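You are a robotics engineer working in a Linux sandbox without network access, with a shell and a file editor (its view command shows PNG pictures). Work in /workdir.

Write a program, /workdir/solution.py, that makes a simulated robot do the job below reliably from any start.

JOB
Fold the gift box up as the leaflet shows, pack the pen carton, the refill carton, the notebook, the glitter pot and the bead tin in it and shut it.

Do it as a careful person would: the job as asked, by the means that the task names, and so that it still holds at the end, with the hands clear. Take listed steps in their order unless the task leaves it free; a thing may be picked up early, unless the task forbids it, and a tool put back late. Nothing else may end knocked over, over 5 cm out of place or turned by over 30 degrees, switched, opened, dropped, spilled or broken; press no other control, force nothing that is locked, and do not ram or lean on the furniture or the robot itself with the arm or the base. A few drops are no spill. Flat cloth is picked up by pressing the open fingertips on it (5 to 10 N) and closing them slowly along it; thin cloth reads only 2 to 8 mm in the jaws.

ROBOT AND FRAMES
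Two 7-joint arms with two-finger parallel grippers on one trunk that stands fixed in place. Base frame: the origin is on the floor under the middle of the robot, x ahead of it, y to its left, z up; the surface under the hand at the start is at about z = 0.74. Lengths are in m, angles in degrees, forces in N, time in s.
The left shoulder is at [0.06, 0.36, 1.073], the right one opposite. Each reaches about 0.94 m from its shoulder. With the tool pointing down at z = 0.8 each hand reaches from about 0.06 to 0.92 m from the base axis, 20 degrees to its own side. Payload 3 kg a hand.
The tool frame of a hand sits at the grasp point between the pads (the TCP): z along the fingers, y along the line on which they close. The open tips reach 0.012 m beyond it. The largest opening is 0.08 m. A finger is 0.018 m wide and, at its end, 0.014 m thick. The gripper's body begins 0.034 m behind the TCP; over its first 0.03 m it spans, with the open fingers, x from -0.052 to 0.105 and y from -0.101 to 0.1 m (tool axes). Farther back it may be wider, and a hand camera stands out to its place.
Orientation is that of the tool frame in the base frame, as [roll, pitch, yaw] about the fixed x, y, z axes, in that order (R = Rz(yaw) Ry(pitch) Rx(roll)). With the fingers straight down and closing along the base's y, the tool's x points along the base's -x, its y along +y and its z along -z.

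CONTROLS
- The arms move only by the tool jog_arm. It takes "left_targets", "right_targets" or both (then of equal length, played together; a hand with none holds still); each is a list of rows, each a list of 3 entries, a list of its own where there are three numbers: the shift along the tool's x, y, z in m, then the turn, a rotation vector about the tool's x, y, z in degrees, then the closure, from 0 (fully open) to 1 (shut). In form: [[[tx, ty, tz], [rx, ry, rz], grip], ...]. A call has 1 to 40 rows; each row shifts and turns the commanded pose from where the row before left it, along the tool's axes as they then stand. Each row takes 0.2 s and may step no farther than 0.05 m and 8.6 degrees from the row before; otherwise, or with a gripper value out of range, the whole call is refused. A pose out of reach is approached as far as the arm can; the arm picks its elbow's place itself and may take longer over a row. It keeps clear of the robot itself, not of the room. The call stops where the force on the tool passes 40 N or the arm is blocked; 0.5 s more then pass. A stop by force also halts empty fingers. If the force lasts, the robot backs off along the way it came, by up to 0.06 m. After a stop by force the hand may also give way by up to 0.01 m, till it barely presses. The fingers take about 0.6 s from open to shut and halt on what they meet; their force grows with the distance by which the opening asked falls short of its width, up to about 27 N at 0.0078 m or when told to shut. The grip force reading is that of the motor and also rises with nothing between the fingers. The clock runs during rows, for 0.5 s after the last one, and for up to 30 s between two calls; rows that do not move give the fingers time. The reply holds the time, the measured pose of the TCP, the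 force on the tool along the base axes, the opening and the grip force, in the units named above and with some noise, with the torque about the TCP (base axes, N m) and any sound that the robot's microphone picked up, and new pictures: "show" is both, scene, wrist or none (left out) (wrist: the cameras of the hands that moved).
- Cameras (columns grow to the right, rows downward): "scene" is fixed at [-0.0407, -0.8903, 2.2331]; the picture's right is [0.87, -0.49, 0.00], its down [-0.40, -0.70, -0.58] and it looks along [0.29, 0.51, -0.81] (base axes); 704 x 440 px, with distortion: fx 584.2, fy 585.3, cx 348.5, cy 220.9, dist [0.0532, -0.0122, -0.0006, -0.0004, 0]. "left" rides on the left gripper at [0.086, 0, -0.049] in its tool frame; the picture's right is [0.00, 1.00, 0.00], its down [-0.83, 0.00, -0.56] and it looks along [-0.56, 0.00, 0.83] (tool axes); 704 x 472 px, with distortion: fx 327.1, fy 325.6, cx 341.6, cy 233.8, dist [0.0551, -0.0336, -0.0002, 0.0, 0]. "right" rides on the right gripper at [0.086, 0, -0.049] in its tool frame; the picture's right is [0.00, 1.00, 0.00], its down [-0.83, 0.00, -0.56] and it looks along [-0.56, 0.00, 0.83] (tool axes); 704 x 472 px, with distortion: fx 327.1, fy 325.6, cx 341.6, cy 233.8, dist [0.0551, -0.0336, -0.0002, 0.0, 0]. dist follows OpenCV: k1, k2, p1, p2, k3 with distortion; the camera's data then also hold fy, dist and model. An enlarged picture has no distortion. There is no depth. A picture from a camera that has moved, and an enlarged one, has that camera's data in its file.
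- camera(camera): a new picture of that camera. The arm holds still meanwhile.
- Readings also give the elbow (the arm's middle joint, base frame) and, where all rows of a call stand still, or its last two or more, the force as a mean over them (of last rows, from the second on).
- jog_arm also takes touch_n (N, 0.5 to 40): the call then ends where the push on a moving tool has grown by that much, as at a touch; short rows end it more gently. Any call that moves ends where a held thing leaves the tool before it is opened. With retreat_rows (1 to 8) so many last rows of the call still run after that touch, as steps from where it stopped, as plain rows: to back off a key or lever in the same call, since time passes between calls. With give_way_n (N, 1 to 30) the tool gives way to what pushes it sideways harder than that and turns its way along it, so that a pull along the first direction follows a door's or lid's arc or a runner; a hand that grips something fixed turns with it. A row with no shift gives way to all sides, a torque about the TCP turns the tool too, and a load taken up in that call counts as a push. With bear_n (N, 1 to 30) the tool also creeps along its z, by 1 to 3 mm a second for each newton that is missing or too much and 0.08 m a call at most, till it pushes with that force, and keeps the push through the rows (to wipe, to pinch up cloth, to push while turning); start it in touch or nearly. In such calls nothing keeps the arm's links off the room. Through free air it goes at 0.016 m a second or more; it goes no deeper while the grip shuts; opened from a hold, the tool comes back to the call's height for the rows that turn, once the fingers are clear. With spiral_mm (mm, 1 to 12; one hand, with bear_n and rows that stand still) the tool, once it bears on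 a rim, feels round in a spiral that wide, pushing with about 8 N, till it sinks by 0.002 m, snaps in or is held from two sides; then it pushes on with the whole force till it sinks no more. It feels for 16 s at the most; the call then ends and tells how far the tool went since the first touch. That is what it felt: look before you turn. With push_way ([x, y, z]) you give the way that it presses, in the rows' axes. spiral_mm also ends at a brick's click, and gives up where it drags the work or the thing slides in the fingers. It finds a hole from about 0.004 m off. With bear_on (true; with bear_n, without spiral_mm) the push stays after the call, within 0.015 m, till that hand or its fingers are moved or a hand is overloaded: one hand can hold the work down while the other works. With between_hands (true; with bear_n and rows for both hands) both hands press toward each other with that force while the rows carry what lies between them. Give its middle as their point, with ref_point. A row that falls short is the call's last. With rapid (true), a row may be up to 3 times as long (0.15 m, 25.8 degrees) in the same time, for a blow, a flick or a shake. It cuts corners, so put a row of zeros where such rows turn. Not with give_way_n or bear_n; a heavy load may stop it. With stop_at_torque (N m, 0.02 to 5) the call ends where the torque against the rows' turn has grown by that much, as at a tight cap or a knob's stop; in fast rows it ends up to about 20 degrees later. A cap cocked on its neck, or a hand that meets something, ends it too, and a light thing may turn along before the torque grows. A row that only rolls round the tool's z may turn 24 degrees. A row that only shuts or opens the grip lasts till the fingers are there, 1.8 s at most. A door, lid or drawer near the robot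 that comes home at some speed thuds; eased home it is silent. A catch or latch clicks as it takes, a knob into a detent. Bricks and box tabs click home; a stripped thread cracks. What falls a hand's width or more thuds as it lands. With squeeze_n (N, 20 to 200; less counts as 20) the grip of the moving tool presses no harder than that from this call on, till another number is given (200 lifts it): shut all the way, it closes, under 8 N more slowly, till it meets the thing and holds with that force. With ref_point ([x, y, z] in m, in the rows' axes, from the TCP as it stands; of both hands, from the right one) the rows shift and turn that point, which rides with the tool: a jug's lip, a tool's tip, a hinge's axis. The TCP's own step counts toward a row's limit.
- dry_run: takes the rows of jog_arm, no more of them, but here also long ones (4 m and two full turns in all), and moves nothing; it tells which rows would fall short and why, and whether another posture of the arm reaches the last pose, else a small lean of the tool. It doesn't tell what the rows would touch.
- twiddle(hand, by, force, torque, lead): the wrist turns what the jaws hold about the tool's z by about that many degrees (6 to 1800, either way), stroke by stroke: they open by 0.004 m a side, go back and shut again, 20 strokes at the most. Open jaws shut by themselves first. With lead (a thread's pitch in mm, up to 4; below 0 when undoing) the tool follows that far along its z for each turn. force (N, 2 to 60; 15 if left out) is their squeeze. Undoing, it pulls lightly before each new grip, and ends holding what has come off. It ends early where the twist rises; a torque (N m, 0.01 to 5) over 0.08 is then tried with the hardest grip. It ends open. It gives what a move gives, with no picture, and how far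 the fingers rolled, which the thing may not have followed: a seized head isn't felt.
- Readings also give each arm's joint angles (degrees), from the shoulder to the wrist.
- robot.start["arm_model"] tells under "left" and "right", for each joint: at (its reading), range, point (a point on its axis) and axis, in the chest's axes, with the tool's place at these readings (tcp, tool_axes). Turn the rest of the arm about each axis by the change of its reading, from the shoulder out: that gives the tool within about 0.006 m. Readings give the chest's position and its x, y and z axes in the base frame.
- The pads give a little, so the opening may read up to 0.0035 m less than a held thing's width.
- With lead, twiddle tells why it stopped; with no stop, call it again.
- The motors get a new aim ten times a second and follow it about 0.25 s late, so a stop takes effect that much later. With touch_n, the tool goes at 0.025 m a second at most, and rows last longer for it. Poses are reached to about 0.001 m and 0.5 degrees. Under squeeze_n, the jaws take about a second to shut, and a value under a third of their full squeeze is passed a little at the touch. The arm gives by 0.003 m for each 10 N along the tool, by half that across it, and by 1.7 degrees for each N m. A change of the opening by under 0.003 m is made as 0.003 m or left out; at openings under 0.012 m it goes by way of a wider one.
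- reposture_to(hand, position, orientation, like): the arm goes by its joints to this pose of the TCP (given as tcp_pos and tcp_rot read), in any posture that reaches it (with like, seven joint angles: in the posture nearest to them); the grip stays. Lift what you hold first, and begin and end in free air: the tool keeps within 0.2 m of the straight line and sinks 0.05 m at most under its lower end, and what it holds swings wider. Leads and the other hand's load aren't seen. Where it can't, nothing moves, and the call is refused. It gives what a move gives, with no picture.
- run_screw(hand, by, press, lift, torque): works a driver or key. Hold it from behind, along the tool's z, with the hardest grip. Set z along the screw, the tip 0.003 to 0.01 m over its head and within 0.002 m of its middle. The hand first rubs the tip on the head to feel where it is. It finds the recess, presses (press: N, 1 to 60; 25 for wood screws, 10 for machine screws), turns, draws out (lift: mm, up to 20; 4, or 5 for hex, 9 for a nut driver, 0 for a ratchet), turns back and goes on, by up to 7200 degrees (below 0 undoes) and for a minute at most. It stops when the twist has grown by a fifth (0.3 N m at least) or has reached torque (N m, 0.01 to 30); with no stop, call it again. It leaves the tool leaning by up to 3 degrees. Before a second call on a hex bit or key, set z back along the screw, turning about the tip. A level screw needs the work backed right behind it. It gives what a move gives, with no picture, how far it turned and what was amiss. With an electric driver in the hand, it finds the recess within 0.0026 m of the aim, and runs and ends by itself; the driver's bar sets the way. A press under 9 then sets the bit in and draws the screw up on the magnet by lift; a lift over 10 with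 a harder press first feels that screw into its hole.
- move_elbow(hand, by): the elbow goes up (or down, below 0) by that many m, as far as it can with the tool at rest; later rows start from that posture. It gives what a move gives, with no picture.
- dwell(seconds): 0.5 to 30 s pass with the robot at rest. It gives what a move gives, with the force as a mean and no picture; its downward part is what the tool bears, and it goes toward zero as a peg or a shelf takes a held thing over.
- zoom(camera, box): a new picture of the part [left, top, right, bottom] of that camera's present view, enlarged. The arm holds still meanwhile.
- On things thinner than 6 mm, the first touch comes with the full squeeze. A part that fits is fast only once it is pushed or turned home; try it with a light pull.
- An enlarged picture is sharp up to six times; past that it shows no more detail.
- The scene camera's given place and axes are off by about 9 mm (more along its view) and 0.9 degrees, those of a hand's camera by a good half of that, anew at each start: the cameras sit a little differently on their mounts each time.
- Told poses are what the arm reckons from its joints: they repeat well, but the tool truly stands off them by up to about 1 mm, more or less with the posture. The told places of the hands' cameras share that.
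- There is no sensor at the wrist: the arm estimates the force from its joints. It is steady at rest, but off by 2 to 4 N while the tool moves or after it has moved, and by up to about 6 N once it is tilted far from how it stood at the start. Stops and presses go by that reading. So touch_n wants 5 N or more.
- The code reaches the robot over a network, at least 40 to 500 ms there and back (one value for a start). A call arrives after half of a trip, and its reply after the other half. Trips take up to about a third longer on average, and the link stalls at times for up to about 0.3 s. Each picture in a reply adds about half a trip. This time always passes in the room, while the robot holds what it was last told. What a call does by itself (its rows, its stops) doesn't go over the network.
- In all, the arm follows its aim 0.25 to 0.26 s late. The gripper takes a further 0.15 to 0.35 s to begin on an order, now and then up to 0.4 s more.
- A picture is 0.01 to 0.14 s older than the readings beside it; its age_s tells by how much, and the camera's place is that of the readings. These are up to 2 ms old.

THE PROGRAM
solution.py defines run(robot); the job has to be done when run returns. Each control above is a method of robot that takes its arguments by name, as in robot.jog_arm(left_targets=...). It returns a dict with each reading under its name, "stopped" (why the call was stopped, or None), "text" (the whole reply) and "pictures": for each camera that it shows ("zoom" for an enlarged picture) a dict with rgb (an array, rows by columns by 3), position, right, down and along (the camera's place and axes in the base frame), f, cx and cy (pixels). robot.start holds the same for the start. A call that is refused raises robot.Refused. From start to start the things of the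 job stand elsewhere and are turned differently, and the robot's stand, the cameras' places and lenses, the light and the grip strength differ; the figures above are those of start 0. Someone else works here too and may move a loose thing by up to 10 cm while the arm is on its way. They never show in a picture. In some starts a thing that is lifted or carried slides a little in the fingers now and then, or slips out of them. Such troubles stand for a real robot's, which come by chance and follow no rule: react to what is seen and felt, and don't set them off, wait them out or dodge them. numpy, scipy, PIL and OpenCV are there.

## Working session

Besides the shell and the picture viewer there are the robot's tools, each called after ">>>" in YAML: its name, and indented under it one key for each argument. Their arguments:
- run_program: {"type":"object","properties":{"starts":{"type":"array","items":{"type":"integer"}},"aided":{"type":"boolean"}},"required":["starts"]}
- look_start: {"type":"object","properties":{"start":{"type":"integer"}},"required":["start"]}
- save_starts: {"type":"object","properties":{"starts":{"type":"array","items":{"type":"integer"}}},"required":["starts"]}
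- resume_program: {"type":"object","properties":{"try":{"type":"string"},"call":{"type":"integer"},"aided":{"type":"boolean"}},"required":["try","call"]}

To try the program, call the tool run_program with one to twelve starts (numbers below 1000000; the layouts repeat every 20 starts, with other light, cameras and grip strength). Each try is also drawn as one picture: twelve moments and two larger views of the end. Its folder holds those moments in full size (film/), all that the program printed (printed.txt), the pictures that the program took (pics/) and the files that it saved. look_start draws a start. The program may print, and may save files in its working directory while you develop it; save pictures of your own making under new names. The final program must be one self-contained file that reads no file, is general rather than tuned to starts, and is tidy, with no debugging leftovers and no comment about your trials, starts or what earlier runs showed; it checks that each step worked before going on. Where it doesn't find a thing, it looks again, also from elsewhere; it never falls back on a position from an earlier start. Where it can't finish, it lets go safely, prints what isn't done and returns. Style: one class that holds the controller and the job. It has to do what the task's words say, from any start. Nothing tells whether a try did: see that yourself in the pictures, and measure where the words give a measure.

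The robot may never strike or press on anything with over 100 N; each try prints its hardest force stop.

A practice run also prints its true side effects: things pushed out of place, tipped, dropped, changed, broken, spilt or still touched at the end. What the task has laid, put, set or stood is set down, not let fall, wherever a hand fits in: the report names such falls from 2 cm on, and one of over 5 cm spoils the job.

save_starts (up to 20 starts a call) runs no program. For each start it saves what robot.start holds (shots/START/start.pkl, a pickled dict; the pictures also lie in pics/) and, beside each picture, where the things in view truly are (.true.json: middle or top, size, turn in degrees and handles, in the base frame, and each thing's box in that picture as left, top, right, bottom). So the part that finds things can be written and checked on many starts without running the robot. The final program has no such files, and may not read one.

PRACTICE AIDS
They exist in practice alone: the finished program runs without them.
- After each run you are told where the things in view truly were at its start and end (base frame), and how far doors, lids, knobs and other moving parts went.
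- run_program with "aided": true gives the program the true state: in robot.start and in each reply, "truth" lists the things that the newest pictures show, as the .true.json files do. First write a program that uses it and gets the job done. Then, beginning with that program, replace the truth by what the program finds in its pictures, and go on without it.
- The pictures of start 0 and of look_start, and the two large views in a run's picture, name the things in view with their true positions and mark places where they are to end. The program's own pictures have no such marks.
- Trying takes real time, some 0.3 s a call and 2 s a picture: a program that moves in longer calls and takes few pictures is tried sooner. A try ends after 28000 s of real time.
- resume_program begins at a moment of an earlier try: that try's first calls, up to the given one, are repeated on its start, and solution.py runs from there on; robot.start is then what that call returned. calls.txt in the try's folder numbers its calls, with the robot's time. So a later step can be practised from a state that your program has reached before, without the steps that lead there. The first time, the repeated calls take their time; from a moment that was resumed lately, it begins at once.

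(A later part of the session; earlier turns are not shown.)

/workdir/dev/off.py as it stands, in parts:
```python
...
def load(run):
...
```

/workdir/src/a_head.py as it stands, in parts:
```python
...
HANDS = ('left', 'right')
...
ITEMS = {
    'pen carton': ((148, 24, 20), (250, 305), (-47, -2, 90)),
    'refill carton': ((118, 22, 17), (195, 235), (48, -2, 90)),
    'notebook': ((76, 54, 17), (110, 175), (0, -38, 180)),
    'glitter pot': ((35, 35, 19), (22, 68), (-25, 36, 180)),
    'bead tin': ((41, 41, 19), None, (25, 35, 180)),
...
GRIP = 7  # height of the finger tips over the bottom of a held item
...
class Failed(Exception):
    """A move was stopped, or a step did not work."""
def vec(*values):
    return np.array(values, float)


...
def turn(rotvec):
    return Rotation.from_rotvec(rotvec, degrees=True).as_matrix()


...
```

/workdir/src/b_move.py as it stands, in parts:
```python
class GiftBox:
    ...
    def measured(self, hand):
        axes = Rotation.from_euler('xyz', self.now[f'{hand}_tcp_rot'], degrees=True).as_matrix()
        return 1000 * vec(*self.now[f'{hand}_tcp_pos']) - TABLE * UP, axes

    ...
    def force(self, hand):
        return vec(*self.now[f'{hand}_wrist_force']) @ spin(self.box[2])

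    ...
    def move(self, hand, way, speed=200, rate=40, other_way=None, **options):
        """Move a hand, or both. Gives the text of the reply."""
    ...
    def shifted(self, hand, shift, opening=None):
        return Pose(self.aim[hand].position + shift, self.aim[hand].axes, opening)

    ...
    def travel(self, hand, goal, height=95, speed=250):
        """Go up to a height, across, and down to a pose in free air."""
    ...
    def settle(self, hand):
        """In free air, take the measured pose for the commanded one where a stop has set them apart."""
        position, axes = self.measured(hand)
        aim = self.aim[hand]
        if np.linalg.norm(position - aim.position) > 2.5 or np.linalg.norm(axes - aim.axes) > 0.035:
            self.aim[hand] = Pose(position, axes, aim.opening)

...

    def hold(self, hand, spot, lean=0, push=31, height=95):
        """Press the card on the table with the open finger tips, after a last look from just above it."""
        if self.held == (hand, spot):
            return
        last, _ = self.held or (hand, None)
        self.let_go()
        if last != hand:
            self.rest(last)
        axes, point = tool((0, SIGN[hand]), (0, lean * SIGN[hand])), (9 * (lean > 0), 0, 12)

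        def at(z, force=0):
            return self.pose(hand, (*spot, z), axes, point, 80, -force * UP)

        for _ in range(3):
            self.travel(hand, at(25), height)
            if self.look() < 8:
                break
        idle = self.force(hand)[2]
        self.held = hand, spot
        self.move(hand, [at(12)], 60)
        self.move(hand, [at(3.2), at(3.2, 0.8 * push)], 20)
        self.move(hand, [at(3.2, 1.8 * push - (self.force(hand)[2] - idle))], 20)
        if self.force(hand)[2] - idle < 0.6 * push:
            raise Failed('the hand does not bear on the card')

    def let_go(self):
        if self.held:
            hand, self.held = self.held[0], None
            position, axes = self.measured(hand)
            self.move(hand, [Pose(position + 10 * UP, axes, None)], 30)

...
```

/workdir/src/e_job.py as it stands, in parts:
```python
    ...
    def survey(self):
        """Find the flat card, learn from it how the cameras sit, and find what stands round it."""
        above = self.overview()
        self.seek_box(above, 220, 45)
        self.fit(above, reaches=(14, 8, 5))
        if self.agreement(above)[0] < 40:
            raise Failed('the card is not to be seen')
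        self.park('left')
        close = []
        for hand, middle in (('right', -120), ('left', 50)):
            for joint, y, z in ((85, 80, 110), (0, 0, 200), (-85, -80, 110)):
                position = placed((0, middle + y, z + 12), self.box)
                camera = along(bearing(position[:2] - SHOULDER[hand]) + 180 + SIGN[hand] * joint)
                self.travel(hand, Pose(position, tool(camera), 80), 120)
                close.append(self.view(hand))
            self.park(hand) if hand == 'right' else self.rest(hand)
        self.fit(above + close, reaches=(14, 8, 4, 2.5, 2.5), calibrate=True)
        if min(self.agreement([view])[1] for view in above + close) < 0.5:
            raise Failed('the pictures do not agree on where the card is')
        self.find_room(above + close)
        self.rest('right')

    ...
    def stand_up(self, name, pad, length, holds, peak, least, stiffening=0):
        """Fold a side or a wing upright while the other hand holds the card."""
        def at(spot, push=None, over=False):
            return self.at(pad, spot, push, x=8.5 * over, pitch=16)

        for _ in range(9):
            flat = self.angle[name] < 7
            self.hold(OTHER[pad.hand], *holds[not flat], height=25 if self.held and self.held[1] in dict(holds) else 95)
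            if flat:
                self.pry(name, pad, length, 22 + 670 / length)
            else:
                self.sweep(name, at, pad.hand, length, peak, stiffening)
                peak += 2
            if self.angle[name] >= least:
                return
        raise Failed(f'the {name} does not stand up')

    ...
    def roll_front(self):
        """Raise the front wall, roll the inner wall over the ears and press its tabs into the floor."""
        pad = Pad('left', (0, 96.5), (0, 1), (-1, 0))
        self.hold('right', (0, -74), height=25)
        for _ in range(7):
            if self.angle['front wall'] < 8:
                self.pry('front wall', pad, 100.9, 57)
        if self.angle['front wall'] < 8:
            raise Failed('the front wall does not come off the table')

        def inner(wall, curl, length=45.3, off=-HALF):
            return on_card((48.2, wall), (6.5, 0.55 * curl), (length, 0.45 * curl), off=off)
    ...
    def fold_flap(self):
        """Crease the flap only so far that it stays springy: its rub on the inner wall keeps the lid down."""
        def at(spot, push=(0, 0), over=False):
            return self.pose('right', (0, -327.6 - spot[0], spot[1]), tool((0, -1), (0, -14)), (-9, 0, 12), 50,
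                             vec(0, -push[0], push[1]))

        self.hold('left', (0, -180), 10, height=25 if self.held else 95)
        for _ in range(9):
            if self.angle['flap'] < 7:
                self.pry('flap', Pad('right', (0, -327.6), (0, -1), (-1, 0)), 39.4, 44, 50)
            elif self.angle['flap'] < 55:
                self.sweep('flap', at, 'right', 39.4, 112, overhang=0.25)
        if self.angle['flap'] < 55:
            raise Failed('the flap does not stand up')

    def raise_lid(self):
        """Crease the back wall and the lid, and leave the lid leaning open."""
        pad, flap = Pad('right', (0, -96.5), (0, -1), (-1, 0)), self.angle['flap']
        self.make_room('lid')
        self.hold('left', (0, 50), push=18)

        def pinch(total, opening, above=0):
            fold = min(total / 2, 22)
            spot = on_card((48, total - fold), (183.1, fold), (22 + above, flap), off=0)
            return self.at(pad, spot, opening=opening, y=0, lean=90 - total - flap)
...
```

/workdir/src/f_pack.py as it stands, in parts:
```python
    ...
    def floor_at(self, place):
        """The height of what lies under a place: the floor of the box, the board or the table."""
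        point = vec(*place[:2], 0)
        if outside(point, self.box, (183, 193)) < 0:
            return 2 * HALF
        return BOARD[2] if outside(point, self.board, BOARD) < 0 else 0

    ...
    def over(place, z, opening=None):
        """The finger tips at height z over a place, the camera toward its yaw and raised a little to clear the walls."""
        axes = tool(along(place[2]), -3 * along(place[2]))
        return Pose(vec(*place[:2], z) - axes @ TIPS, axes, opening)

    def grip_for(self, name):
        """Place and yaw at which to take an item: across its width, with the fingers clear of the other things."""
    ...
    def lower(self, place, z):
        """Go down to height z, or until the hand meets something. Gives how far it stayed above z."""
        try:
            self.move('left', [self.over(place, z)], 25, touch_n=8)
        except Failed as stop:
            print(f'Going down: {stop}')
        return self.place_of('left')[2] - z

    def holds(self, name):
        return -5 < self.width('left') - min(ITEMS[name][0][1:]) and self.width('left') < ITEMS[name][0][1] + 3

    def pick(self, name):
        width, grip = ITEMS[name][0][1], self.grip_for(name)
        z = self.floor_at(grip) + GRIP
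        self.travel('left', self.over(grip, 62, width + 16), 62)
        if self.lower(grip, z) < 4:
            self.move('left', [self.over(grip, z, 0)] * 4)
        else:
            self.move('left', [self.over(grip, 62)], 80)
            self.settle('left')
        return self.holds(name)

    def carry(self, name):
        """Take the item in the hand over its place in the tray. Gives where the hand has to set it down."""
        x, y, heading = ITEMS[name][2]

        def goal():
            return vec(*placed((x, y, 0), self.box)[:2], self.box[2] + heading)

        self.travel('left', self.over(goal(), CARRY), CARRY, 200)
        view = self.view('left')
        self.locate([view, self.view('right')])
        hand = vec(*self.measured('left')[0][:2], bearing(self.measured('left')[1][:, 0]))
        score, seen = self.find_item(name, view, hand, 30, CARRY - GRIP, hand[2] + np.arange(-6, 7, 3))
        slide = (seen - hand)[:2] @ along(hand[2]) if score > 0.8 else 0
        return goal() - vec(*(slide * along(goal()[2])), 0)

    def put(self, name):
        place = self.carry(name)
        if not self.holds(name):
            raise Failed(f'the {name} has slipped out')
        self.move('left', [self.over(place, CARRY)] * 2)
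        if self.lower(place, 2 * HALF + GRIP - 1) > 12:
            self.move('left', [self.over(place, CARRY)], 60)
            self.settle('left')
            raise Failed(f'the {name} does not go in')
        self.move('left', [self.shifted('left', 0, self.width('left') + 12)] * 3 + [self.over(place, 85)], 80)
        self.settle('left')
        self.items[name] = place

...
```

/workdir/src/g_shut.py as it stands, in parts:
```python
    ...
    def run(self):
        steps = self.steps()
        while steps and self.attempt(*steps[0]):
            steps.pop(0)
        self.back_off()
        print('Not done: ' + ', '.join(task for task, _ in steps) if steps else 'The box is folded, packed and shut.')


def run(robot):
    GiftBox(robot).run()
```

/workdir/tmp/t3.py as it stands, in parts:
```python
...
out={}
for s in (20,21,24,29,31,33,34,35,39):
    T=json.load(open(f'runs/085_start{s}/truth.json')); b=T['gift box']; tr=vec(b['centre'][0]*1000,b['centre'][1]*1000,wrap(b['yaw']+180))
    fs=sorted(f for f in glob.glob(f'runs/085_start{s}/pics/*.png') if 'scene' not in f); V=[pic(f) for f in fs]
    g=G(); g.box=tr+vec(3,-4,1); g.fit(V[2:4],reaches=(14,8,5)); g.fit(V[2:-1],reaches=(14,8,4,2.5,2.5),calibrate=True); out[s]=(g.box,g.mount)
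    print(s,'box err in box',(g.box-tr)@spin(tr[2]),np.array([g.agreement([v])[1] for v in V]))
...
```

```bash
cd /workdir; cat > dev/ed.py <<'EOF'
def edit(f,*pairs):
    f='/workdir/'+f; s=open(f).read()
    for a,b in pairs:
        assert a in s,(f,a[:70])
        s=s.replace(a,b)
    open(f,'w').write(s)
def between(f,a,b,new):
    f='/workdir/'+f; s=open(f).read(); i=s.index(a); j=s.index(b,i+1) if b else len(s); open(f,'w').write(s[:i]+new+s[j:])
EOF
python3 - <<'EOF'
exec(open('/workdir/dev/ed.py').read())
edit('src/b_move.py',("lean=0, push=31, height=95):","lean=0, push=31):"),
("""        last, _ = self.held or (hand, None)
        self.let_go()
""","""        last, before = self.held or (hand, (np.inf, np.inf))
        height = 25 if np.linalg.norm(np.subtract(spot, before)) < 45 else 95
        self.let_go()
"""))
edit('src/e_job.py',(", height=25 if self.held and self.held[1] in dict(holds) else 95)",")"),(", height=25 if self.held else 95)",")"),(", height=25)",")"))
between('src/f_pack.py',"    def holds(","    def carry(",'''    def holds(self, name):
        _, width, height = ITEMS[name][0]
        return self.aim['left'].opening == 0 and min(width, height) - 5 < self.width('left') < width + 3

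    def pick(self, name):
        opening, grip = ITEMS[name][0][1] + 16, self.grip_for(name)
        z = self.floor_at(grip) + GRIP
        self.travel('left', self.over(grip, 62, opening), 62)
        if self.lower(grip, z) < 4:
            self.move('left', [self.over(grip, z, 0)] * 4)
        if not self.holds(name):
            self.move('left', [self.shifted('left', 0, opening)] * 3 + [self.over(grip, 62)], 80)
            self.settle('left')

''')
edit('src/f_pack.py',("""            raise Failed(f'the {name} has slipped out')
""","""            print(f'The {name} has slipped out.')
            return
"""))
EOF
cat > dev/mock.py <<'EOF'
exec(open('/workdir/dev/off.py').read())
class Robot:
    class Refused(Exception): pass
    def __init__(s):
        s.start=pickle.load(open('/workdir/shots/8/start.pkl','rb')); s.t=0; s.n=0; s.S={k:v for k,v in s.start.items() if k!='pictures'}; s.obj=None
        s.P={h:(vec(*s.S[h+'_tcp_pos']),Rotation.from_euler('xyz',s.S[h+'_tcp_rot'],degrees=True).as_matrix()) for h in HANDS}
    def rep(s): s.n+=1; s.t+=.2; return dict(s.S,stopped=None,text='click',time_s=s.t)
    def jog_arm(s,left_targets=None,right_targets=None,**o):
        for h,rows in(('left',left_targets),('right',right_targets)):
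            if not rows: continue
            assert len(rows)<=40; p,R=s.P[h]; json.dumps(rows)
            for a,b,g in rows:
                assert np.linalg.norm(a)<=.05+1e-9 and np.linalg.norm(b)<=8.6 and 0<=g<=1,(a,b,g); p=p+R@a; R=R@turn(b)
            s.P[h]=p,R; s.S[h+'_tcp_pos']=list(p); s.S[h+'_tcp_rot']=list(Rotation.from_matrix(R).as_euler('xyz',degrees=True))
            z=(p+R@vec(0,0,.012))[2]*1000-740; s.S[h+'_wrist_force']=[0,0,30*(z<3)]; s.S[h+'_width']=max(.08*(1-g),s.obj or .003); n=len(rows)
        s.t+=.2*n+.5; return s.rep()
    def dwell(s,seconds): s.t+=seconds; return s.rep()
class M(GiftBox):
    def view(s,h): s.robot.rep()
    def fit(s,*a,**k): pass
    def agreement(s,*a): return 100,1
    def seek_box(s,*a): s.box=vec(529,-111,-16)
    def find_room(s,v): s.table_edge=268; s.board=vec(434,322,68); s.leaflet=vec(740,-30,-12)
    def gauge(s,v,n,a,b): s.angle[n]={'flap':67,'front wall':47 if b==60 else 89.5,'back wall':37,'lid':91}.get(n,90) if b>50 else 15
    def find_item(s,n,v,m,r,f,y=None):
        if r==190: return 2,vec(440,220+50*list(ITEMS).index(n),-22)
        return 2,vec(*m)
    def pick(s,n): s.robot.obj=ITEMS[n][0][1]/1000; super().pick(n)
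    def attempt(s,t,step):
        t0=s.robot.t; r=super().attempt(t,step); print(t,s.robot.n,round(s.robot.t-t0),end=' | '); return r
r=Robot(); M(r).run(); print(r.t)
EOF
python3 dev/mock.py; cat >> tmp/t3.py <<'EOF'
import resource; print(resource.getrusage(0).ru_maxrss//1024)
EOF
sed -i 's/for s in (20,21,24,29,31,33,34,35,39):/for s in map(int,sys.argv[1:]):/; s/g.fit(V\[2:4\],reaches/g.seek_box(V[2:4],220,5); g.fit(V[2:4],reaches/' tmp/t3.py; python3 tmp/t3.py 20
```

```text
find the card 19 36 | fold the near side 51 49 | fold the far side 95 66 | fold the back ears 113 37 | fold the front ears 134 41 | fold the front wall 175 71 | fold the far wing 206 48 | fold the near wing 238 47 | fold the flap 263 42 | raise the lid 284 48 | pack the pen carton 304 31 | pack the refill carton 322 28 | pack the notebook 335 22 | pack the glitter pot 348 22 | pack the bead tin 361 23 | shut the lid 383 46 | The box is folded, packed and shut.
658.7000000000007
20 box err in box [ 0.83 -1.35 -0.29] [1.   1.   0.98 1.   0.99 1.   1.   0.99 0.99 1.   0.97]
   [0.84 0.74 0.71] edge 318.0 board [ 2. -2.] 0.0 leaf [790. -74.  -5.] [  1.3  -13.35] 0.0 8.7
   1.86 [ 1.9 -4.9] 0 | 1.92 [ 1.4 -3.9] 0 | 1.77 [ 1.6 -4.1] 0 | 1.94 [ 1.  -4.2]  | 1.47 [-0.2 -4. ]  | 4.1
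290
```

>>> run_program:
  starts: [40,41,44,47,48,49,51,52,54,55,57,59]
  aided: true

```text
start 40: the program ran to its end; ended at 330 s after 182 calls; force stops 2, the hardest at 46 N; side effects: gift box is still touched; gift box front is still touched; gift box inner is still touched; picture: runs/087_start40/film.png
truly, at the start (base frame, m): gift box middle [0.577, -0.106, 0.741], turned 148.0 degrees; pen carton middle [0.563, 0.401, 0.768], turned -28.0 degrees; gift box inside top [0.576, -0.107, 0.743], turned 148.0 degrees; refill carton middle [0.529, 0.354, 0.766], turned -25.0 degrees; notebook middle [0.455, 0.287, 0.766], turned -22.0 degrees; glitter pot middle [0.549, 0.269, 0.767], turned -26.0 degrees; bead tin middle [0.517, 0.201, 0.767], turned -26.0 degrees; order board middle [0.518, 0.306, 0.749], turned -26.0 degrees; gift box right front ear middle [0.544, 0.059, 0.741], turned to -0.0 degrees (shut 90.0, open 0.0); gift box front wall middle [0.641, -0.003, 0.741], turned to -0.0 degrees (shut 90.0, open 0.0); gift box right side middle [0.479, -0.044, 0.741], turned to 0.0 degrees (shut 90.0, open 0.0); gift box wall top middle [0.655, 0.02, 0.741], turned to -0.0 degrees (shut 90.0, open 0.0); gift box inner wall middle [0.67, 0.043, 0.741], turned to 0.0 degrees (shut 90.0, open 0.0); gift box left front ear middle [0.739, -0.064, 0.741], turned to -0.0 degrees (shut 90.0, open 0.0); gift box left side middle [0.674, -0.167, 0.741], turned to 0.0 degrees (shut 90.0, open 0.0); gift box right back ear middle [0.415, -0.146, 0.741], turned to 0.0 degrees (shut 90.0, open 0.0)
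truly, at the end (base frame, m): gift box middle [0.534, -0.096, 0.829], turned 167.0 degrees; gift box inside top [0.534, -0.098, 0.831], turned 167.0 degrees; notebook middle [0.455, 0.287, 0.766], turned -22.0 degrees; gift box wall top middle [0.554, -0.011, 0.889], turned to 58.5 degrees (shut 90.0, open 0.0); gift box inner wall middle [0.553, -0.012, 0.867], turned to 118.9 degrees (shut 90.0, open 0.0); gift box front wall middle [0.555, -0.005, 0.864], turned to 90.4 degrees (shut 90.0, open 0.0); gift box back wall middle [0.508, -0.214, 0.818], turned to 2.8 degrees (shut 90.0, open 0.0); gift box right front ear middle [0.493, 0.006, 0.864], turned to 89.8 degrees (shut 90.0, open 0.0); gift box right back ear middle [0.447, -0.181, 0.844], turned to 74.9 degrees (shut 90.0, open 0.0); gift box left back ear middle [0.576, -0.212, 0.843], turned to 71.8 degrees (shut 90.0, open 0.0); gift box right side middle [0.444, -0.078, 0.854], turned to 88.1 degrees (shut 90.0, open 0.0); gift box left side middle [0.624, -0.119, 0.853], turned to 88.0 degrees (shut 90.0, open 0.0); gift box lid middle [0.482, -0.326, 0.807], turned to -2.8 degrees (shut 90.0, open 0.0); gift box right lid wing middle [0.378, -0.305, 0.807], turned to 0.1 degrees (shut 90.0, open 0.0); gift box left lid wing middle [0.585, -0.352, 0.807], turned to 0.3 degrees (shut 90.0, open 0.0); gift box lid flap middle [0.458, -0.433, 0.796], turned to 0.9 degrees (shut 90.0, open 0.0)
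truly, parts that move: gift box right front ear turns from 90 (shut) to 0 (open) degrees: -0 at the start, -26.7 to 153 on the way, 89.8 at the end; gift box front wall turns from 90 (shut) to 0 (open) degrees: -0 at the start, -0 to 90.5 on the way, 90.4 at the end; gift box right side turns from 90 (shut) to 0 (open) degrees: 0 at the start, 0 to 145.8 on the way, 88.1 at the end; gift box wall top turns from 90 (shut) to 0 (open) degrees: -0 at the start, -0 to 98.1 on the way, 58.5 at the end; gift box inner wall turns from 90 (shut) to 0 (open) degrees: 0 at the start, 0 to 121.1 on the way, 118.9 at the end; gift box left front ear turns from 90 (shut) to 0 (open) degrees: -0 at the start, -27 to 154 on the way, 89.8 at the end; gift box left side turns from 90 (shut) to 0 (open) degrees: 0 at the start, 0 to 145.9 on the way, 88 at the end; gift box right back ear turns from 90 (shut) to 0 (open) degrees: 0 at the start, -26.7 to 153.1 on the way, 74.9 at the end
fold the front wall: stopped in row 11 (left hand): the force on the tool passed its limit at 41 N (the readings are from after the stop); the commanded pose is now the measured one
fold the front wall: stopped in row 7 (right hand): the force on the tool passed its limit at 46 N (the readings are from after the stop); the commanded pose is now the measured one
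fold the front wall: a pose of the right hand is out of reach
^^
  File "solution.py", line 1282, in run
    while steps and self.attempt(*steps[0]):
                    ~~~~~~~~~~~~^^^^^^^^^^^
  File "solution.py", line 1356, in attempt
    return super().attempt(task, logged)
           ~~~~~~~~~~~~~~~^^^^^^^^^^^^^^
  File "solution.py", line 1277, in attempt
    self.back_off()
    ~~~~~~~~~~~~~^^
  File "solution.py", line 1358, in back_off
    s.say('  back off', s.n); super().back_off()
                              ~~~~~~~~~~~~~~~~^^
  File "solution.py", line 1257, in back_off
    self.move(hand, [self.shifted(hand, UP * max(20, 120 - self.aim[hand].position[2]))], 80)
    ~~~~~~~~~^^^^^^^^^^^^^^^^^^^^^^^^^^^^^^^^^^^^^^^^^^^^^^^^^^^^^^^^^^^^^^^^^^^^^^^^^^^^^^^^
  File "solution.py", line 282, in move
    raise Failed(reply['stopped'] or f'a pose of the {hand} hand is out of reach')
<run_path>.Failed: a pose of the left hand is out of reach

end 269 MB 182 330 rt 1060

start 41: the program ran to its end; ended at 102 s after 49 calls; force stops 0; side effects: gift box is still touched; picture: runs/087_start41/film.png
truly, at the start (base frame, m): gift box middle [0.478, -0.153, 0.741], turned 180.0 degrees; pen carton middle [0.537, 0.231, 0.768], turned -85.0 degrees; gift box inside top [0.478, -0.154, 0.743], turned 180.0 degrees; refill carton middle [0.479, 0.234, 0.766], turned -82.0 degrees; notebook middle [0.382, 0.261, 0.766], turned -79.0 degrees; glitter pot middle [0.418, 0.172, 0.767], turned -83.0 degrees; bead tin middle [0.343, 0.163, 0.767], turned -83.0 degrees; gift box front wall middle [0.479, -0.032, 0.741], turned to -0.0 degrees (shut 90.0, open 0.0); gift box wall top middle [0.479, -0.004, 0.741], turned to -0.0 degrees (shut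 90.0, open 0.0); gift box inner wall middle [0.48, 0.022, 0.741], turned to 0.0 degrees (shut 90.0, open 0.0); gift box right front ear middle [0.364, -0.029, 0.741], turned to -0.0 degrees (shut 90.0, open 0.0); gift box left front ear middle [0.595, -0.031, 0.741], turned to -0.0 degrees (shut 90.0, open 0.0); gift box right side middle [0.363, -0.152, 0.741], turned to 0.0 degrees (shut 90.0, open 0.0); gift box left side middle [0.594, -0.154, 0.741], turned to 0.0 degrees (shut 90.0, open 0.0); gift box leaflet middle [0.713, -0.212, 0.873], turned -93.0 degrees; gift box back wall middle [0.477, -0.273, 0.741], turned to -0.0 degrees (shut 90.0, open 0.0)
truly, at the end (base frame, m): gift box middle [0.479, -0.152, 0.741], turned 179.0 degrees; gift box inside top [0.479, -0.154, 0.743], turned 179.0 degrees; refill carton middle [0.479, 0.234, 0.766], turned -82.0 degrees; notebook middle [0.382, 0.261, 0.766], turned -79.0 degrees; glitter pot middle [0.418, 0.172, 0.767], turned -83.0 degrees; bead tin middle [0.343, 0.163, 0.767], turned -83.0 degrees; gift box back wall middle [0.477, -0.273, 0.741], turned to 0.2 degrees (shut 90.0, open 0.0); gift box right front ear middle [0.383, -0.029, 0.765], turned to -8.2 degrees (shut 90.0, open 0.0); gift box right side middle [0.385, -0.151, 0.765], turned to 83.5 degrees (shut 90.0, open 0.0); gift box front wall middle [0.481, -0.032, 0.742], turned to 0.0 degrees (shut 90.0, open 0.0); gift box left back ear middle [0.592, -0.275, 0.742], turned to 0.1 degrees (shut 90.0, open 0.0); gift box left side middle [0.594, -0.154, 0.742], turned to 0.1 degrees (shut 90.0, open 0.0); gift box wall top middle [0.481, -0.004, 0.742], turned to -0.0 degrees (shut 90.0, open 0.0); gift box right back ear middle [0.379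, -0.271, 0.765], turned to -8.2 degrees (shut 90.0, open 0.0); gift box inner wall middle [0.482, 0.023, 0.742], turned to -0.0 degrees (shut 90.0, open 0.0); gift box lid middle [0.474, -0.389, 0.742], turned to -0.2 degrees (shut 90.0, open 0.0)
truly, parts that move: gift box front wall turns from 90 (shut) to 0 (open) degrees: -0 at the start, -0 to -0 on the way, 0 at the end; gift box wall top turns from 90 (shut) to 0 (open) degrees: -0 at the start, -0 to -0 on the way, -0 at the end; gift box inner wall turns from 90 (shut) to 0 (open) degrees: 0 at the start, 0 to 0 on the way, -0 at the end; gift box right front ear turns from 90 (shut) to 0 (open) degrees: -0 at the start, -22.3 to -0 on the way, -8.2 at the end; gift box left front ear turns from 90 (shut) to 0 (open) degrees: -0 at the start, -0 to -0 on the way, -0 at the end; gift box right side turns from 90 (shut) to 0 (open) degrees: 0 at the start, 0 to 144.2 on the way, 83.5 at the end; gift box left side turns from 90 (shut) to 0 (open) degrees: 0 at the start, 0 to 0.1 on the way, 0.1 at the end; gift box back wall turns from 90 (shut) to 0 (open) degrees: -0 at the start, -0 to 0.2 on the way, 0.2 at the end
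fold the near side: a pose of the left hand is out of reach
^^
  File "solution.py", line 1282, in run
    while steps and self.attempt(*steps[0]):
                    ~~~~~~~~~~~~^^^^^^^^^^^
  File "solution.py", line 1356, in attempt
    return super().attempt(task, logged)
           ~~~~~~~~~~~~~~~^^^^^^^^^^^^^^
  File "solution.py", line 1277, in attempt
    self.back_off()
    ~~~~~~~~~~~~~^^
  File "solution.py", line 1358, in back_off
    s.say('  back off', s.n); super().back_off()
                              ~~~~~~~~~~~~~~~~^^
  File "solution.py", line 1257, in back_off
    self.move(hand, [self.shifted(hand, UP * max(20, 120 - self.aim[hand].position[2]))], 80)
    ~~~~~~~~~^^^^^^^^^^^^^^^^^^^^^^^^^^^^^^^^^^^^^^^^^^^^^^^^^^^^^^^^^^^^^^^^^^^^^^^^^^^^^^^^
  File "solution.py", line 282, in move
    raise Failed(reply['stopped'] or f'a pose of the {hand} hand is out of reach')
<run_path>.Failed: a pose of the left hand is out of reach

end 270 MB 49 102 rt 374

start 44: the program ran to its end; ended at 101 s after 49 calls; force stops 0; side effects: gift box is still touched; picture: runs/087_start44/film.png
truly, at the start (base frame, m): gift box middle [0.477, -0.219, 0.741], turned -160.0 degrees; pen carton middle [0.563, 0.202, 0.768], turned -63.0 degrees; gift box inside top [0.477, -0.22, 0.743], turned -160.0 degrees; refill carton middle [0.509, 0.184, 0.766], turned -61.0 degrees; notebook middle [0.409, 0.172, 0.766], turned -57.0 degrees; glitter pot middle [0.476, 0.103, 0.767], turned -61.0 degrees; bead tin middle [0.41, 0.066, 0.767], turned -61.0 degrees; gift box left back ear middle [0.627, -0.291, 0.741], turned to 0.0 degrees (shut 90.0, open 0.0); gift box left side middle [0.585, -0.179, 0.741], turned to 0.0 degrees (shut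 90.0, open 0.0); order board middle [0.471, 0.152, 0.749], turned -61.0 degrees; gift box back wall middle [0.519, -0.332, 0.741], turned to -0.0 degrees (shut 90.0, open 0.0); gift box leaflet middle [0.813, -0.054, 0.873], turned -103.0 degrees; gift box left lid wing middle [0.659, -0.407, 0.741], turned to 0.0 degrees (shut 90.0, open 0.0); gift box left front ear middle [0.543, -0.064, 0.741], turned to -0.0 degrees (shut 90.0, open 0.0); gift box lid middle [0.559, -0.44, 0.741], turned to 0.0 degrees (shut 90.0, open 0.0); gift box front wall middle [0.435, -0.105, 0.741], turned to -0.0 degrees (shut 90.0, open 0.0)
truly, at the end (base frame, m): gift box middle [0.477, -0.218, 0.741], turned -160.0 degrees; gift box inside top [0.478, -0.219, 0.743], turned -160.0 degrees; notebook middle [0.409, 0.172, 0.766], turned -57.0 degrees; bead tin middle [0.41, 0.066, 0.767], turned -61.0 degrees; gift box back wall middle [0.518, -0.331, 0.741], turned to 0.2 degrees (shut 90.0, open 0.0); gift box right front ear middle [0.344, -0.135, 0.765], turned to -7.4 degrees (shut 90.0, open 0.0); gift box right side middle [0.388, -0.249, 0.765], turned to 83.3 degrees (shut 90.0, open 0.0); gift box front wall middle [0.437, -0.104, 0.742], turned to -0.0 degrees (shut 90.0, open 0.0); gift box left back ear middle [0.626, -0.292, 0.742], turned to 0.1 degrees (shut 90.0, open 0.0); gift box left side middle [0.586, -0.179, 0.742], turned to 0.1 degrees (shut 90.0, open 0.0); gift box right back ear middle [0.425, -0.363, 0.765], turned to -7.4 degrees (shut 90.0, open 0.0); gift box lid middle [0.556, -0.44, 0.742], turned to -0.2 degrees (shut 90.0, open 0.0); gift box left lid wing middle [0.657, -0.408, 0.742], turned to -0.0 degrees (shut 90.0, open 0.0); gift box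 right lid wing middle [0.458, -0.479, 0.742], turned to 0.0 degrees (shut 90.0, open 0.0); gift box lid flap middle [0.593, -0.545, 0.742], turned to 0.0 degrees (shut 90.0, open 0.0); order board middle [0.471, 0.152, 0.749], turned -61.0 degrees
truly, parts that move: gift box left back ear turns from 90 (shut) to 0 (open) degrees: 0 at the start, 0 to 0.1 on the way, 0.1 at the end; gift box left side turns from 90 (shut) to 0 (open) degrees: 0 at the start, 0 to 0.1 on the way, 0.1 at the end; gift box back wall turns from 90 (shut) to 0 (open) degrees: -0 at the start, -0 to 0.2 on the way, 0.2 at the end; gift box left lid wing turns from 90 (shut) to 0 (open) degrees: 0 at the start, 0 to 0 on the way, -0 at the end; gift box left front ear turns from 90 (shut) to 0 (open) degrees: -0 at the start, -0 to -0 on the way, -0 at the end; gift box lid turns from 90 (shut) to 0 (open) degrees: 0 at the start, -0.2 to 0 on the way, -0.2 at the end; gift box front wall turns from 90 (shut) to 0 (open) degrees: -0 at the start, -0 to -0 on the way, -0 at the end; gift box wall top turns from 90 (shut) to 0 (open) degrees: -0 at the start, -0 to -0 on the way, -0 at the end
fold the near side: a pose of the left hand is out of reach
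^^
  File "solution.py", line 1282, in run
    while steps and self.attempt(*steps[0]):
                    ~~~~~~~~~~~~^^^^^^^^^^^
  File "solution.py", line 1356, in attempt
    return super().attempt(task, logged)
           ~~~~~~~~~~~~~~~^^^^^^^^^^^^^^
  File "solution.py", line 1277, in attempt
    self.back_off()
    ~~~~~~~~~~~~~^^
  File "solution.py", line 1358, in back_off
    s.say('  back off', s.n); super().back_off()
                              ~~~~~~~~~~~~~~~~^^
  File "solution.py", line 1257, in back_off
    self.move(hand, [self.shifted(hand, UP * max(20, 120 - self.aim[hand].position[2]))], 80)
    ~~~~~~~~~^^^^^^^^^^^^^^^^^^^^^^^^^^^^^^^^^^^^^^^^^^^^^^^^^^^^^^^^^^^^^^^^^^^^^^^^^^^^^^^^
  File "solution.py", line 282, in move
    raise Failed(reply['stopped'] or f'a pose of the {hand} hand is out of reach')
<run_path>.Failed: a pose of the left hand is out of reach

end 270 MB 49 100 rt 310

start 47: the program ran to its end; ended at 127 s after 64 calls; force stops 0; side effects: gift box is still touched; picture: runs/087_start47/film.png
truly, at the start (base frame, m): gift box middle [0.591, -0.209, 0.741], turned 172.0 degrees; pen carton middle [0.46, 0.188, 0.768], turned 138.0 degrees; gift box inside top [0.591, -0.21, 0.743], turned 172.0 degrees; refill carton middle [0.504, 0.225, 0.766], turned 141.0 degrees; notebook middle [0.592, 0.272, 0.766], turned 144.0 degrees; glitter pot middle [0.505, 0.313, 0.767], turned 140.0 degrees; bead tin middle [0.553, 0.37, 0.767], turned 140.0 degrees; order board middle [0.527, 0.268, 0.749], turned 140.0 degrees; gift box leaflet middle [0.841, -0.127, 0.873], turned -96.0 degrees; gift box front wall middle [0.608, -0.089, 0.741], turned to -0.0 degrees (shut 90.0, open 0.0); gift box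 left side middle [0.705, -0.225, 0.741], turned to 0.0 degrees (shut 90.0, open 0.0); gift box wall top middle [0.611, -0.062, 0.741], turned to -0.0 degrees (shut 90.0, open 0.0); gift box left front ear middle [0.722, -0.104, 0.741], turned to -0.0 degrees (shut 90.0, open 0.0); gift box inner wall middle [0.615, -0.035, 0.741], turned to 0.0 degrees (shut 90.0, open 0.0); gift box right side middle [0.476, -0.193, 0.741], turned to 0.0 degrees (shut 90.0, open 0.0); gift box right front ear middle [0.493, -0.071, 0.741], turned to -0.0 degrees (shut 90.0, open 0.0)
truly, at the end (base frame, m): gift box middle [0.592, -0.21, 0.741], turned 171.0 degrees; pen carton middle [0.46, 0.188, 0.768], turned 138.0 degrees; gift box inside top [0.592, -0.212, 0.743], turned 171.0 degrees; refill carton middle [0.504, 0.225, 0.766], turned 141.0 degrees; gift box back wall middle [0.573, -0.33, 0.741], turned to 0.2 degrees (shut 90.0, open 0.0); gift box right front ear middle [0.513, -0.074, 0.765], turned to -12.1 degrees (shut 90.0, open 0.0); gift box right side middle [0.5, -0.195, 0.766], turned to 85.2 degrees (shut 90.0, open 0.0); gift box left back ear middle [0.687, -0.347, 0.742], turned to 0.1 degrees (shut 90.0, open 0.0); gift box front wall middle [0.611, -0.091, 0.742], turned to 0.0 degrees (shut 90.0, open 0.0); gift box left side middle [0.706, -0.229, 0.742], turned to 0.1 degrees (shut 90.0, open 0.0); gift box right back ear middle [0.475, -0.313, 0.765], turned to -12.1 degrees (shut 90.0, open 0.0); gift box inner wall middle [0.62, -0.037, 0.742], turned to 0.0 degrees (shut 90.0, open 0.0); gift box lid middle [0.554, -0.444, 0.742], turned to -0.2 degrees (shut 90.0, open 0.0); gift box left lid wing middle [0.658, -0.464, 0.742], turned to -0.0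 degrees (shut 90.0, open 0.0); gift box right lid wing middle [0.449, -0.43, 0.742], turned to 0.0 degrees (shut 90.0, open 0.0); gift box lid flap middle [0.537, -0.553, 0.741], turned to 0.0 degrees (shut 90.0, open 0.0)
truly, parts that move: gift box front wall turns from 90 (shut) to 0 (open) degrees: -0 at the start, -0 to -0 on the way, 0 at the end; gift box left side turns from 90 (shut) to 0 (open) degrees: 0 at the start, 0 to 0.1 on the way, 0.1 at the end; gift box wall top turns from 90 (shut) to 0 (open) degrees: -0 at the start, -0 to -0 on the way, 0 at the end; gift box left front ear turns from 90 (shut) to 0 (open) degrees: -0 at the start, -0 to -0 on the way, -0 at the end; gift box inner wall turns from 90 (shut) to 0 (open) degrees: 0 at the start, 0 to 0 on the way, 0 at the end; gift box right side turns from 90 (shut) to 0 (open) degrees: 0 at the start, 0 to 146.7 on the way, 85.2 at the end; gift box right front ear turns from 90 (shut) to 0 (open) degrees: -0 at the start, -27.9 to -0 on the way, -12.1 at the end; gift box right back ear turns from 90 (shut) to 0 (open) degrees: 0 at the start, -27.9 to 0.1 on the way, -12.1 at the end
fold the near side: a pose of the left hand is out of reach
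^^
  File "solution.py", line 1282, in run
    while steps and self.attempt(*steps[0]):
                    ~~~~~~~~~~~~^^^^^^^^^^^
  File "solution.py", line 1356, in attempt
    return super().attempt(task, logged)
           ~~~~~~~~~~~~~~~^^^^^^^^^^^^^^
  File "solution.py", line 1277, in attempt
    self.back_off()
    ~~~~~~~~~~~~~^^
  File "solution.py", line 1358, in back_off
    s.say('  back off', s.n); super().back_off()
                              ~~~~~~~~~~~~~~~~^^
  File "solution.py", line 1257, in back_off
    self.move(hand, [self.shifted(hand, UP * max(20, 120 - self.aim[hand].position[2]))], 80)
    ~~~~~~~~~^^^^^^^^^^^^^^^^^^^^^^^^^^^^^^^^^^^^^^^^^^^^^^^^^^^^^^^^^^^^^^^^^^^^^^^^^^^^^^^^
  File "solution.py", line 282, in move
    raise Failed(reply['stopped'] or f'a pose of the {hand} hand is out of reach')
<run_path>.Failed: a pose of the left hand is out of reach

end 270 MB 64 126 rt 446

start 48: the program ran to its end; ended at 335 s after 193 calls; force stops 1, the hardest at 44 N; side effects: gift box is still touched; gift box front is still touched; gift box inner is still touched; gift box left side is still touched; picture: runs/087_start48/film.png
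truly, at the start (base frame, m): gift box middle [0.529, -0.111, 0.741], turned 164.0 degrees; pen carton middle [0.477, 0.421, 0.768], turned -24.0 degrees; gift box inside top [0.529, -0.113, 0.743], turned 164.0 degrees; refill carton middle [0.446, 0.372, 0.766], turned -22.0 degrees; notebook middle [0.376, 0.3, 0.766], turned -18.0 degrees; glitter pot middle [0.471, 0.288, 0.767], turned -22.0 degrees; bead tin middle [0.443, 0.219, 0.767], turned -22.0 degrees; gift box right side middle [0.418, -0.078, 0.741], turned to 0.0 degrees (shut 90.0, open 0.0); order board middle [0.437, 0.324, 0.749], turned -22.0 degrees; gift box right front ear middle [0.453, 0.039, 0.741], turned to -0.0 degrees (shut 90.0, open 0.0); gift box front wall middle [0.563, 0.005, 0.741], turned to -0.0 degrees (shut 90.0, open 0.0); gift box wall top middle [0.571, 0.031, 0.741], turned to -0.0 degrees (shut 90.0, open 0.0); gift box inner wall middle [0.579, 0.057, 0.741], turned to 0.0 degrees (shut 90.0, open 0.0); gift box right back ear middle [0.385, -0.194, 0.741], turned to 0.0 degrees (shut 90.0, open 0.0); gift box back wall middle [0.495, -0.227, 0.741], turned to -0.0 degrees (shut 90.0, open 0.0); gift box left side middle [0.64, -0.144, 0.741], turned to 0.0 degrees (shut 90.0, open 0.0)
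truly, at the end (base frame, m): gift box middle [0.489, -0.084, 0.83], turned 172.0 degrees; pen carton middle [0.477, 0.421, 0.768], turned -24.0 degrees; gift box inside top [0.489, -0.086, 0.832], turned 172.0 degrees; refill carton middle [0.446, 0.372, 0.766], turned -22.0 degrees; gift box wall top middle [0.501, 0.004, 0.889], turned to 56.0 degrees (shut 90.0, open 0.0); gift box inner wall middle [0.501, 0.002, 0.867], turned to 120.9 degrees (shut 90.0, open 0.0); gift box front wall middle [0.502, 0.009, 0.863], turned to 90.5 degrees (shut 90.0, open 0.0); gift box back wall middle [0.472, -0.203, 0.82], turned to 1.8 degrees (shut 90.0, open 0.0); gift box right front ear middle [0.439, 0.015, 0.864], turned to 89.9 degrees (shut 90.0, open 0.0); gift box left back ear middle [0.54, -0.193, 0.845], turned to 77.1 degrees (shut 90.0, open 0.0); gift box right back ear middle [0.41, -0.174, 0.846], turned to 78.5 degrees (shut 90.0, open 0.0); gift box left side middle [0.58, -0.099, 0.854], turned to 89.0 degrees (shut 90.0, open 0.0); gift box right side middle [0.398, -0.073, 0.855], turned to 89.3 degrees (shut 90.0, open 0.0); gift box lid middle [0.457, -0.317, 0.809], turned to -2.4 degrees (shut 90.0, open 0.0); gift box left lid wing middle [0.561, -0.334, 0.808], turned to 0.4 degrees (shut 90.0, open 0.0); gift box lid flap middle [0.441, -0.426, 0.797], turned to 0.8 degrees (shut 90.0, open 0.0)
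truly, parts that move: gift box right side turns from 90 (shut) to 0 (open) degrees: 0 at the start, 0 to 144.6 on the way, 89.3 at the end; gift box right front ear turns from 90 (shut) to 0 (open) degrees: -0 at the start, -23.4 to 152.9 on the way, 89.9 at the end; gift box front wall turns from 90 (shut) to 0 (open) degrees: -0 at the start, -0 to 90.6 on the way, 90.5 at the end; gift box wall top turns from 90 (shut) to 0 (open) degrees: -0 at the start, -0 to 97.7 on the way, 56 at the end; gift box inner wall turns from 90 (shut) to 0 (open) degrees: 0 at the start, 0 to 124.6 on the way, 120.9 at the end; gift box right back ear turns from 90 (shut) to 0 (open) degrees: 0 at the start, -23.4 to 152.3 on the way, 78.5 at the end; gift box back wall turns from 90 (shut) to 0 (open) degrees: -0 at the start, -0 to 21.8 on the way, 1.8 at the end; gift box left side turns from 90 (shut) to 0 (open) degrees: 0 at the start, 0 to 145.9 on the way, 89 at the end
fold the front wall: stopped in row 11 (left hand): the force on the tool passed its limit at 44 N (the readings are from after the stop); the commanded pose is now the measured one
fold the front wall: a pose of the right hand is out of reach
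fold the front wall: a pose of the right hand is out of reach
^^
  File "solution.py", line 1282, in run
    while steps and self.attempt(*steps[0]):
                    ~~~~~~~~~~~~^^^^^^^^^^^
  File "solution.py", line 1356, in attempt
    return super().attempt(task, logged)
           ~~~~~~~~~~~~~~~^^^^^^^^^^^^^^
  File "solution.py", line 1277, in attempt
    self.back_off()
    ~~~~~~~~~~~~~^^
  File "solution.py", line 1358, in back_off
    s.say('  back off', s.n); super().back_off()
                              ~~~~~~~~~~~~~~~~^^
  File "solution.py", line 1257, in back_off
    self.move(hand, [self.shifted(hand, UP * max(20, 120 - self.aim[hand].position[2]))], 80)
    ~~~~~~~~~^^^^^^^^^^^^^^^^^^^^^^^^^^^^^^^^^^^^^^^^^^^^^^^^^^^^^^^^^^^^^^^^^^^^^^^^^^^^^^^^
  File "solution.py", line 282, in move
    raise Failed(reply['stopped'] or f'a pose of the {hand} hand is out of reach')
<run_path>.Failed: a pose of the left hand is out of reach

end 270 MB 193 335 rt 1045

start 49: the program ran to its end; ended at 106 s after 52 calls; force stops 0; side effects: gift box is still touched; picture: runs/087_start49/film.png
truly, at the start (base frame, m): gift box middle [0.523, -0.038, 0.741], turned -159.0 degrees; pen carton middle [0.573, 0.33, 0.768], turned -94.0 degrees; gift box inside top [0.524, -0.039, 0.743], turned -159.0 degrees; refill carton middle [0.517, 0.342, 0.766], turned -91.0 degrees; notebook middle [0.425, 0.383, 0.766], turned -88.0 degrees; glitter pot middle [0.447, 0.29, 0.767], turned -92.0 degrees; bead tin middle [0.372, 0.292, 0.767], turned -92.0 degrees; gift box left side middle [0.631, 0.004, 0.741], turned to 0.0 degrees (shut 90.0, open 0.0); gift box left front ear middle [0.586, 0.118, 0.741], turned to -0.0 degrees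 (shut 90.0, open 0.0); gift box leaflet middle [0.832, 0.019, 0.873], turned -73.0 degrees; gift box front wall middle [0.479, 0.075, 0.741], turned to -0.0 degrees (shut 90.0, open 0.0); gift box left back ear middle [0.675, -0.108, 0.741], turned to 0.0 degrees (shut 90.0, open 0.0); gift box wall top middle [0.469, 0.1, 0.741], turned to -0.0 degrees (shut 90.0, open 0.0); gift box back wall middle [0.567, -0.15, 0.741], turned to -0.0 degrees (shut 90.0, open 0.0); order board middle [0.468, 0.334, 0.749], turned -92.0 degrees; gift box inner wall middle [0.46, 0.125, 0.741], turned to 0.0 degrees (shut 90.0, open 0.0)
truly, at the end (base frame, m): gift box middle [0.524, -0.038, 0.741], turned -159.0 degrees; pen carton middle [0.573, 0.33, 0.768], turned -94.0 degrees; gift box inside top [0.524, -0.04, 0.743], turned -159.0 degrees; refill carton middle [0.517, 0.342, 0.766], turned -91.0 degrees; notebook middle [0.425, 0.383, 0.766], turned -88.0 degrees; glitter pot middle [0.447, 0.29, 0.767], turned -92.0 degrees; gift box back wall middle [0.566, -0.151, 0.741], turned to 0.2 degrees (shut 90.0, open 0.0); gift box right front ear middle [0.388, 0.041, 0.765], turned to -9.6 degrees (shut 90.0, open 0.0); gift box right side middle [0.436, -0.071, 0.765], turned to 84.1 degrees (shut 90.0, open 0.0); gift box front wall middle [0.481, 0.075, 0.742], turned to 0.0 degrees (shut 90.0, open 0.0); gift box left back ear middle [0.674, -0.11, 0.742], turned to 0.1 degrees (shut 90.0, open 0.0); gift box left side middle [0.632, 0.003, 0.742], turned to 0.1 degrees (shut 90.0, open 0.0); gift box right back ear middle [0.474, -0.185, 0.765], turned to -9.5 degrees (shut 90.0, open 0.0); gift box wall top middle [0.471, 0.101, 0.742], turned to -0.0 degrees (shut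 90.0, open 0.0); gift box lid middle [0.607, -0.259, 0.742], turned to -0.2 degrees (shut 90.0, open 0.0); gift box left lid wing middle [0.707, -0.225, 0.742], turned to -0.0 degrees (shut 90.0, open 0.0)
truly, parts that move: gift box left side turns from 90 (shut) to 0 (open) degrees: 0 at the start, 0 to 0.1 on the way, 0.1 at the end; gift box left front ear turns from 90 (shut) to 0 (open) degrees: -0 at the start, -0 to -0 on the way, -0 at the end; gift box front wall turns from 90 (shut) to 0 (open) degrees: -0 at the start, -0 to -0 on the way, 0 at the end; gift box left back ear turns from 90 (shut) to 0 (open) degrees: 0 at the start, 0 to 0.1 on the way, 0.1 at the end; gift box wall top turns from 90 (shut) to 0 (open) degrees: -0 at the start, -0 to -0 on the way, -0 at the end; gift box back wall turns from 90 (shut) to 0 (open) degrees: -0 at the start, -0 to 0.2 on the way, 0.2 at the end; gift box inner wall turns from 90 (shut) to 0 (open) degrees: 0 at the start, 0 to 0 on the way, -0 at the end; gift box right back ear turns from 90 (shut) to 0 (open) degrees: 0 at the start, -24.8 to 0.1 on the way, -9.5 at the end
fold the near side: a pose of the left hand is out of reach
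^^
  File "solution.py", line 1282, in run
    while steps and self.attempt(*steps[0]):
                    ~~~~~~~~~~~~^^^^^^^^^^^
  File "solution.py", line 1356, in attempt
    return super().attempt(task, logged)
           ~~~~~~~~~~~~~~~^^^^^^^^^^^^^^
  File "solution.py", line 1277, in attempt
    self.back_off()
    ~~~~~~~~~~~~~^^
  File "solution.py", line 1358, in back_off
    s.say('  back off', s.n); super().back_off()
                              ~~~~~~~~~~~~~~~~^^
  File "solution.py", line 1257, in back_off
    self.move(hand, [self.shifted(hand, UP * max(20, 120 - self.aim[hand].position[2]))], 80)
    ~~~~~~~~~^^^^^^^^^^^^^^^^^^^^^^^^^^^^^^^^^^^^^^^^^^^^^^^^^^^^^^^^^^^^^^^^^^^^^^^^^^^^^^^^
  File "solution.py", line 282, in move
    raise Failed(reply['stopped'] or f'a pose of the {hand} hand is out of reach')
<run_path>.Failed: a pose of the left hand is out of reach

end 270 MB 52 106 rt 358

start 51: the program ran to its end; ended at 111 s after 52 calls; force stops 0; side effects: gift box is still touched; picture: runs/087_start51/film.png
truly, at the start (base frame, m): gift box middle [0.559, -0.073, 0.741], turned -169.0 degrees; pen carton middle [0.821, 0.299, 0.768], turned -127.0 degrees; gift box inside top [0.559, -0.075, 0.743], turned -169.0 degrees; refill carton middle [0.78, 0.34, 0.766], turned -124.0 degrees; notebook middle [0.725, 0.424, 0.766], turned -121.0 degrees; glitter pot middle [0.693, 0.333, 0.767], turned -125.0 degrees; bead tin middle [0.631, 0.376, 0.767], turned -125.0 degrees; gift box right front ear middle [0.423, 0.025, 0.741], turned to -0.0 degrees (shut 90.0, open 0.0); gift box front wall middle [0.536, 0.045, 0.741], turned to -0.0 degrees (shut 90.0, open 0.0); gift box wall top middle [0.531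, 0.072, 0.741], turned to -0.0 degrees (shut 90.0, open 0.0); gift box inner wall middle [0.526, 0.099, 0.741], turned to 0.0 degrees (shut 90.0, open 0.0); gift box right side middle [0.445, -0.095, 0.741], turned to 0.0 degrees (shut 90.0, open 0.0); gift box left front ear middle [0.65, 0.069, 0.741], turned to -0.0 degrees (shut 90.0, open 0.0); gift box left side middle [0.673, -0.052, 0.741], turned to 0.0 degrees (shut 90.0, open 0.0); gift box right back ear middle [0.468, -0.213, 0.741], turned to 0.0 degrees (shut 90.0, open 0.0); gift box back wall middle [0.582, -0.192, 0.741], turned to -0.0 degrees (shut 90.0, open 0.0)
truly, at the end (base frame, m): gift box middle [0.559, -0.073, 0.741], turned -170.0 degrees; pen carton middle [0.821, 0.299, 0.768], turned -127.0 degrees; gift box inside top [0.56, -0.075, 0.743], turned -170.0 degrees; refill carton middle [0.78, 0.34, 0.766], turned -124.0 degrees; gift box back wall middle [0.581, -0.192, 0.741], turned to 0.2 degrees (shut 90.0, open 0.0); gift box right front ear middle [0.441, 0.029, 0.765], turned to -8.2 degrees (shut 90.0, open 0.0); gift box right side middle [0.467, -0.09, 0.765], turned to 83.8 degrees (shut 90.0, open 0.0); gift box front wall middle [0.538, 0.046, 0.742], turned to 0.0 degrees (shut 90.0, open 0.0); gift box left back ear middle [0.694, -0.171, 0.742], turned to 0.1 degrees (shut 90.0, open 0.0); gift box left side middle [0.673, -0.053, 0.742], turned to 0.1 degrees (shut 90.0, open 0.0); gift box right back ear middle [0.484, -0.209, 0.765], turned to -8.2 degrees (shut 90.0, open 0.0); gift box wall top middle [0.533, 0.072, 0.742], turned to -0.0 degrees (shut 90.0, open 0.0); gift box inner wall middle [0.528, 0.099, 0.742], turned to -0.0 degrees (shut 90.0, open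 0.0); gift box lid middle [0.601, -0.306, 0.742], turned to -0.1 degrees (shut 90.0, open 0.0); gift box left lid wing middle [0.706, -0.29, 0.742], turned to -0.0 degrees (shut 90.0, open 0.0); gift box right lid wing middle [0.498, -0.328, 0.742], turned to 0.0 degrees (shut 90.0, open 0.0)
truly, parts that move: gift box right front ear turns from 90 (shut) to 0 (open) degrees: -0 at the start, -22.9 to -0 on the way, -8.2 at the end; gift box front wall turns from 90 (shut) to 0 (open) degrees: -0 at the start, -0 to -0 on the way, 0 at the end; gift box wall top turns from 90 (shut) to 0 (open) degrees: -0 at the start, -0 to -0 on the way, -0 at the end; gift box inner wall turns from 90 (shut) to 0 (open) degrees: 0 at the start, 0 to 0 on the way, -0 at the end; gift box right side turns from 90 (shut) to 0 (open) degrees: 0 at the start, 0 to 144.4 on the way, 83.8 at the end; gift box left front ear turns from 90 (shut) to 0 (open) degrees: -0 at the start, -0 to -0 on the way, -0 at the end; gift box left side turns from 90 (shut) to 0 (open) degrees: 0 at the start, 0 to 0.1 on the way, 0.1 at the end; gift box right back ear turns from 90 (shut) to 0 (open) degrees: 0 at the start, -22.8 to 0.1 on the way, -8.2 at the end
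fold the near side: a pose of the left hand is out of reach
^^
  File "solution.py", line 1282, in run
    while steps and self.attempt(*steps[0]):
                    ~~~~~~~~~~~~^^^^^^^^^^^
  File "solution.py", line 1356, in attempt
    return super().attempt(task, logged)
           ~~~~~~~~~~~~~~~^^^^^^^^^^^^^^
  File "solution.py", line 1277, in attempt
    self.back_off()
    ~~~~~~~~~~~~~^^
  File "solution.py", line 1358, in back_off
    s.say('  back off', s.n); super().back_off()
                              ~~~~~~~~~~~~~~~~^^
  File "solution.py", line 1257, in back_off
    self.move(hand, [self.shifted(hand, UP * max(20, 120 - self.aim[hand].position[2]))], 80)
    ~~~~~~~~~^^^^^^^^^^^^^^^^^^^^^^^^^^^^^^^^^^^^^^^^^^^^^^^^^^^^^^^^^^^^^^^^^^^^^^^^^^^^^^^^
  File "solution.py", line 282, in move
    raise Failed(reply['stopped'] or f'a pose of the {hand} hand is out of reach')
<run_path>.Failed: a pose of the left hand is out of reach

end 269 MB 52 111 rt 354

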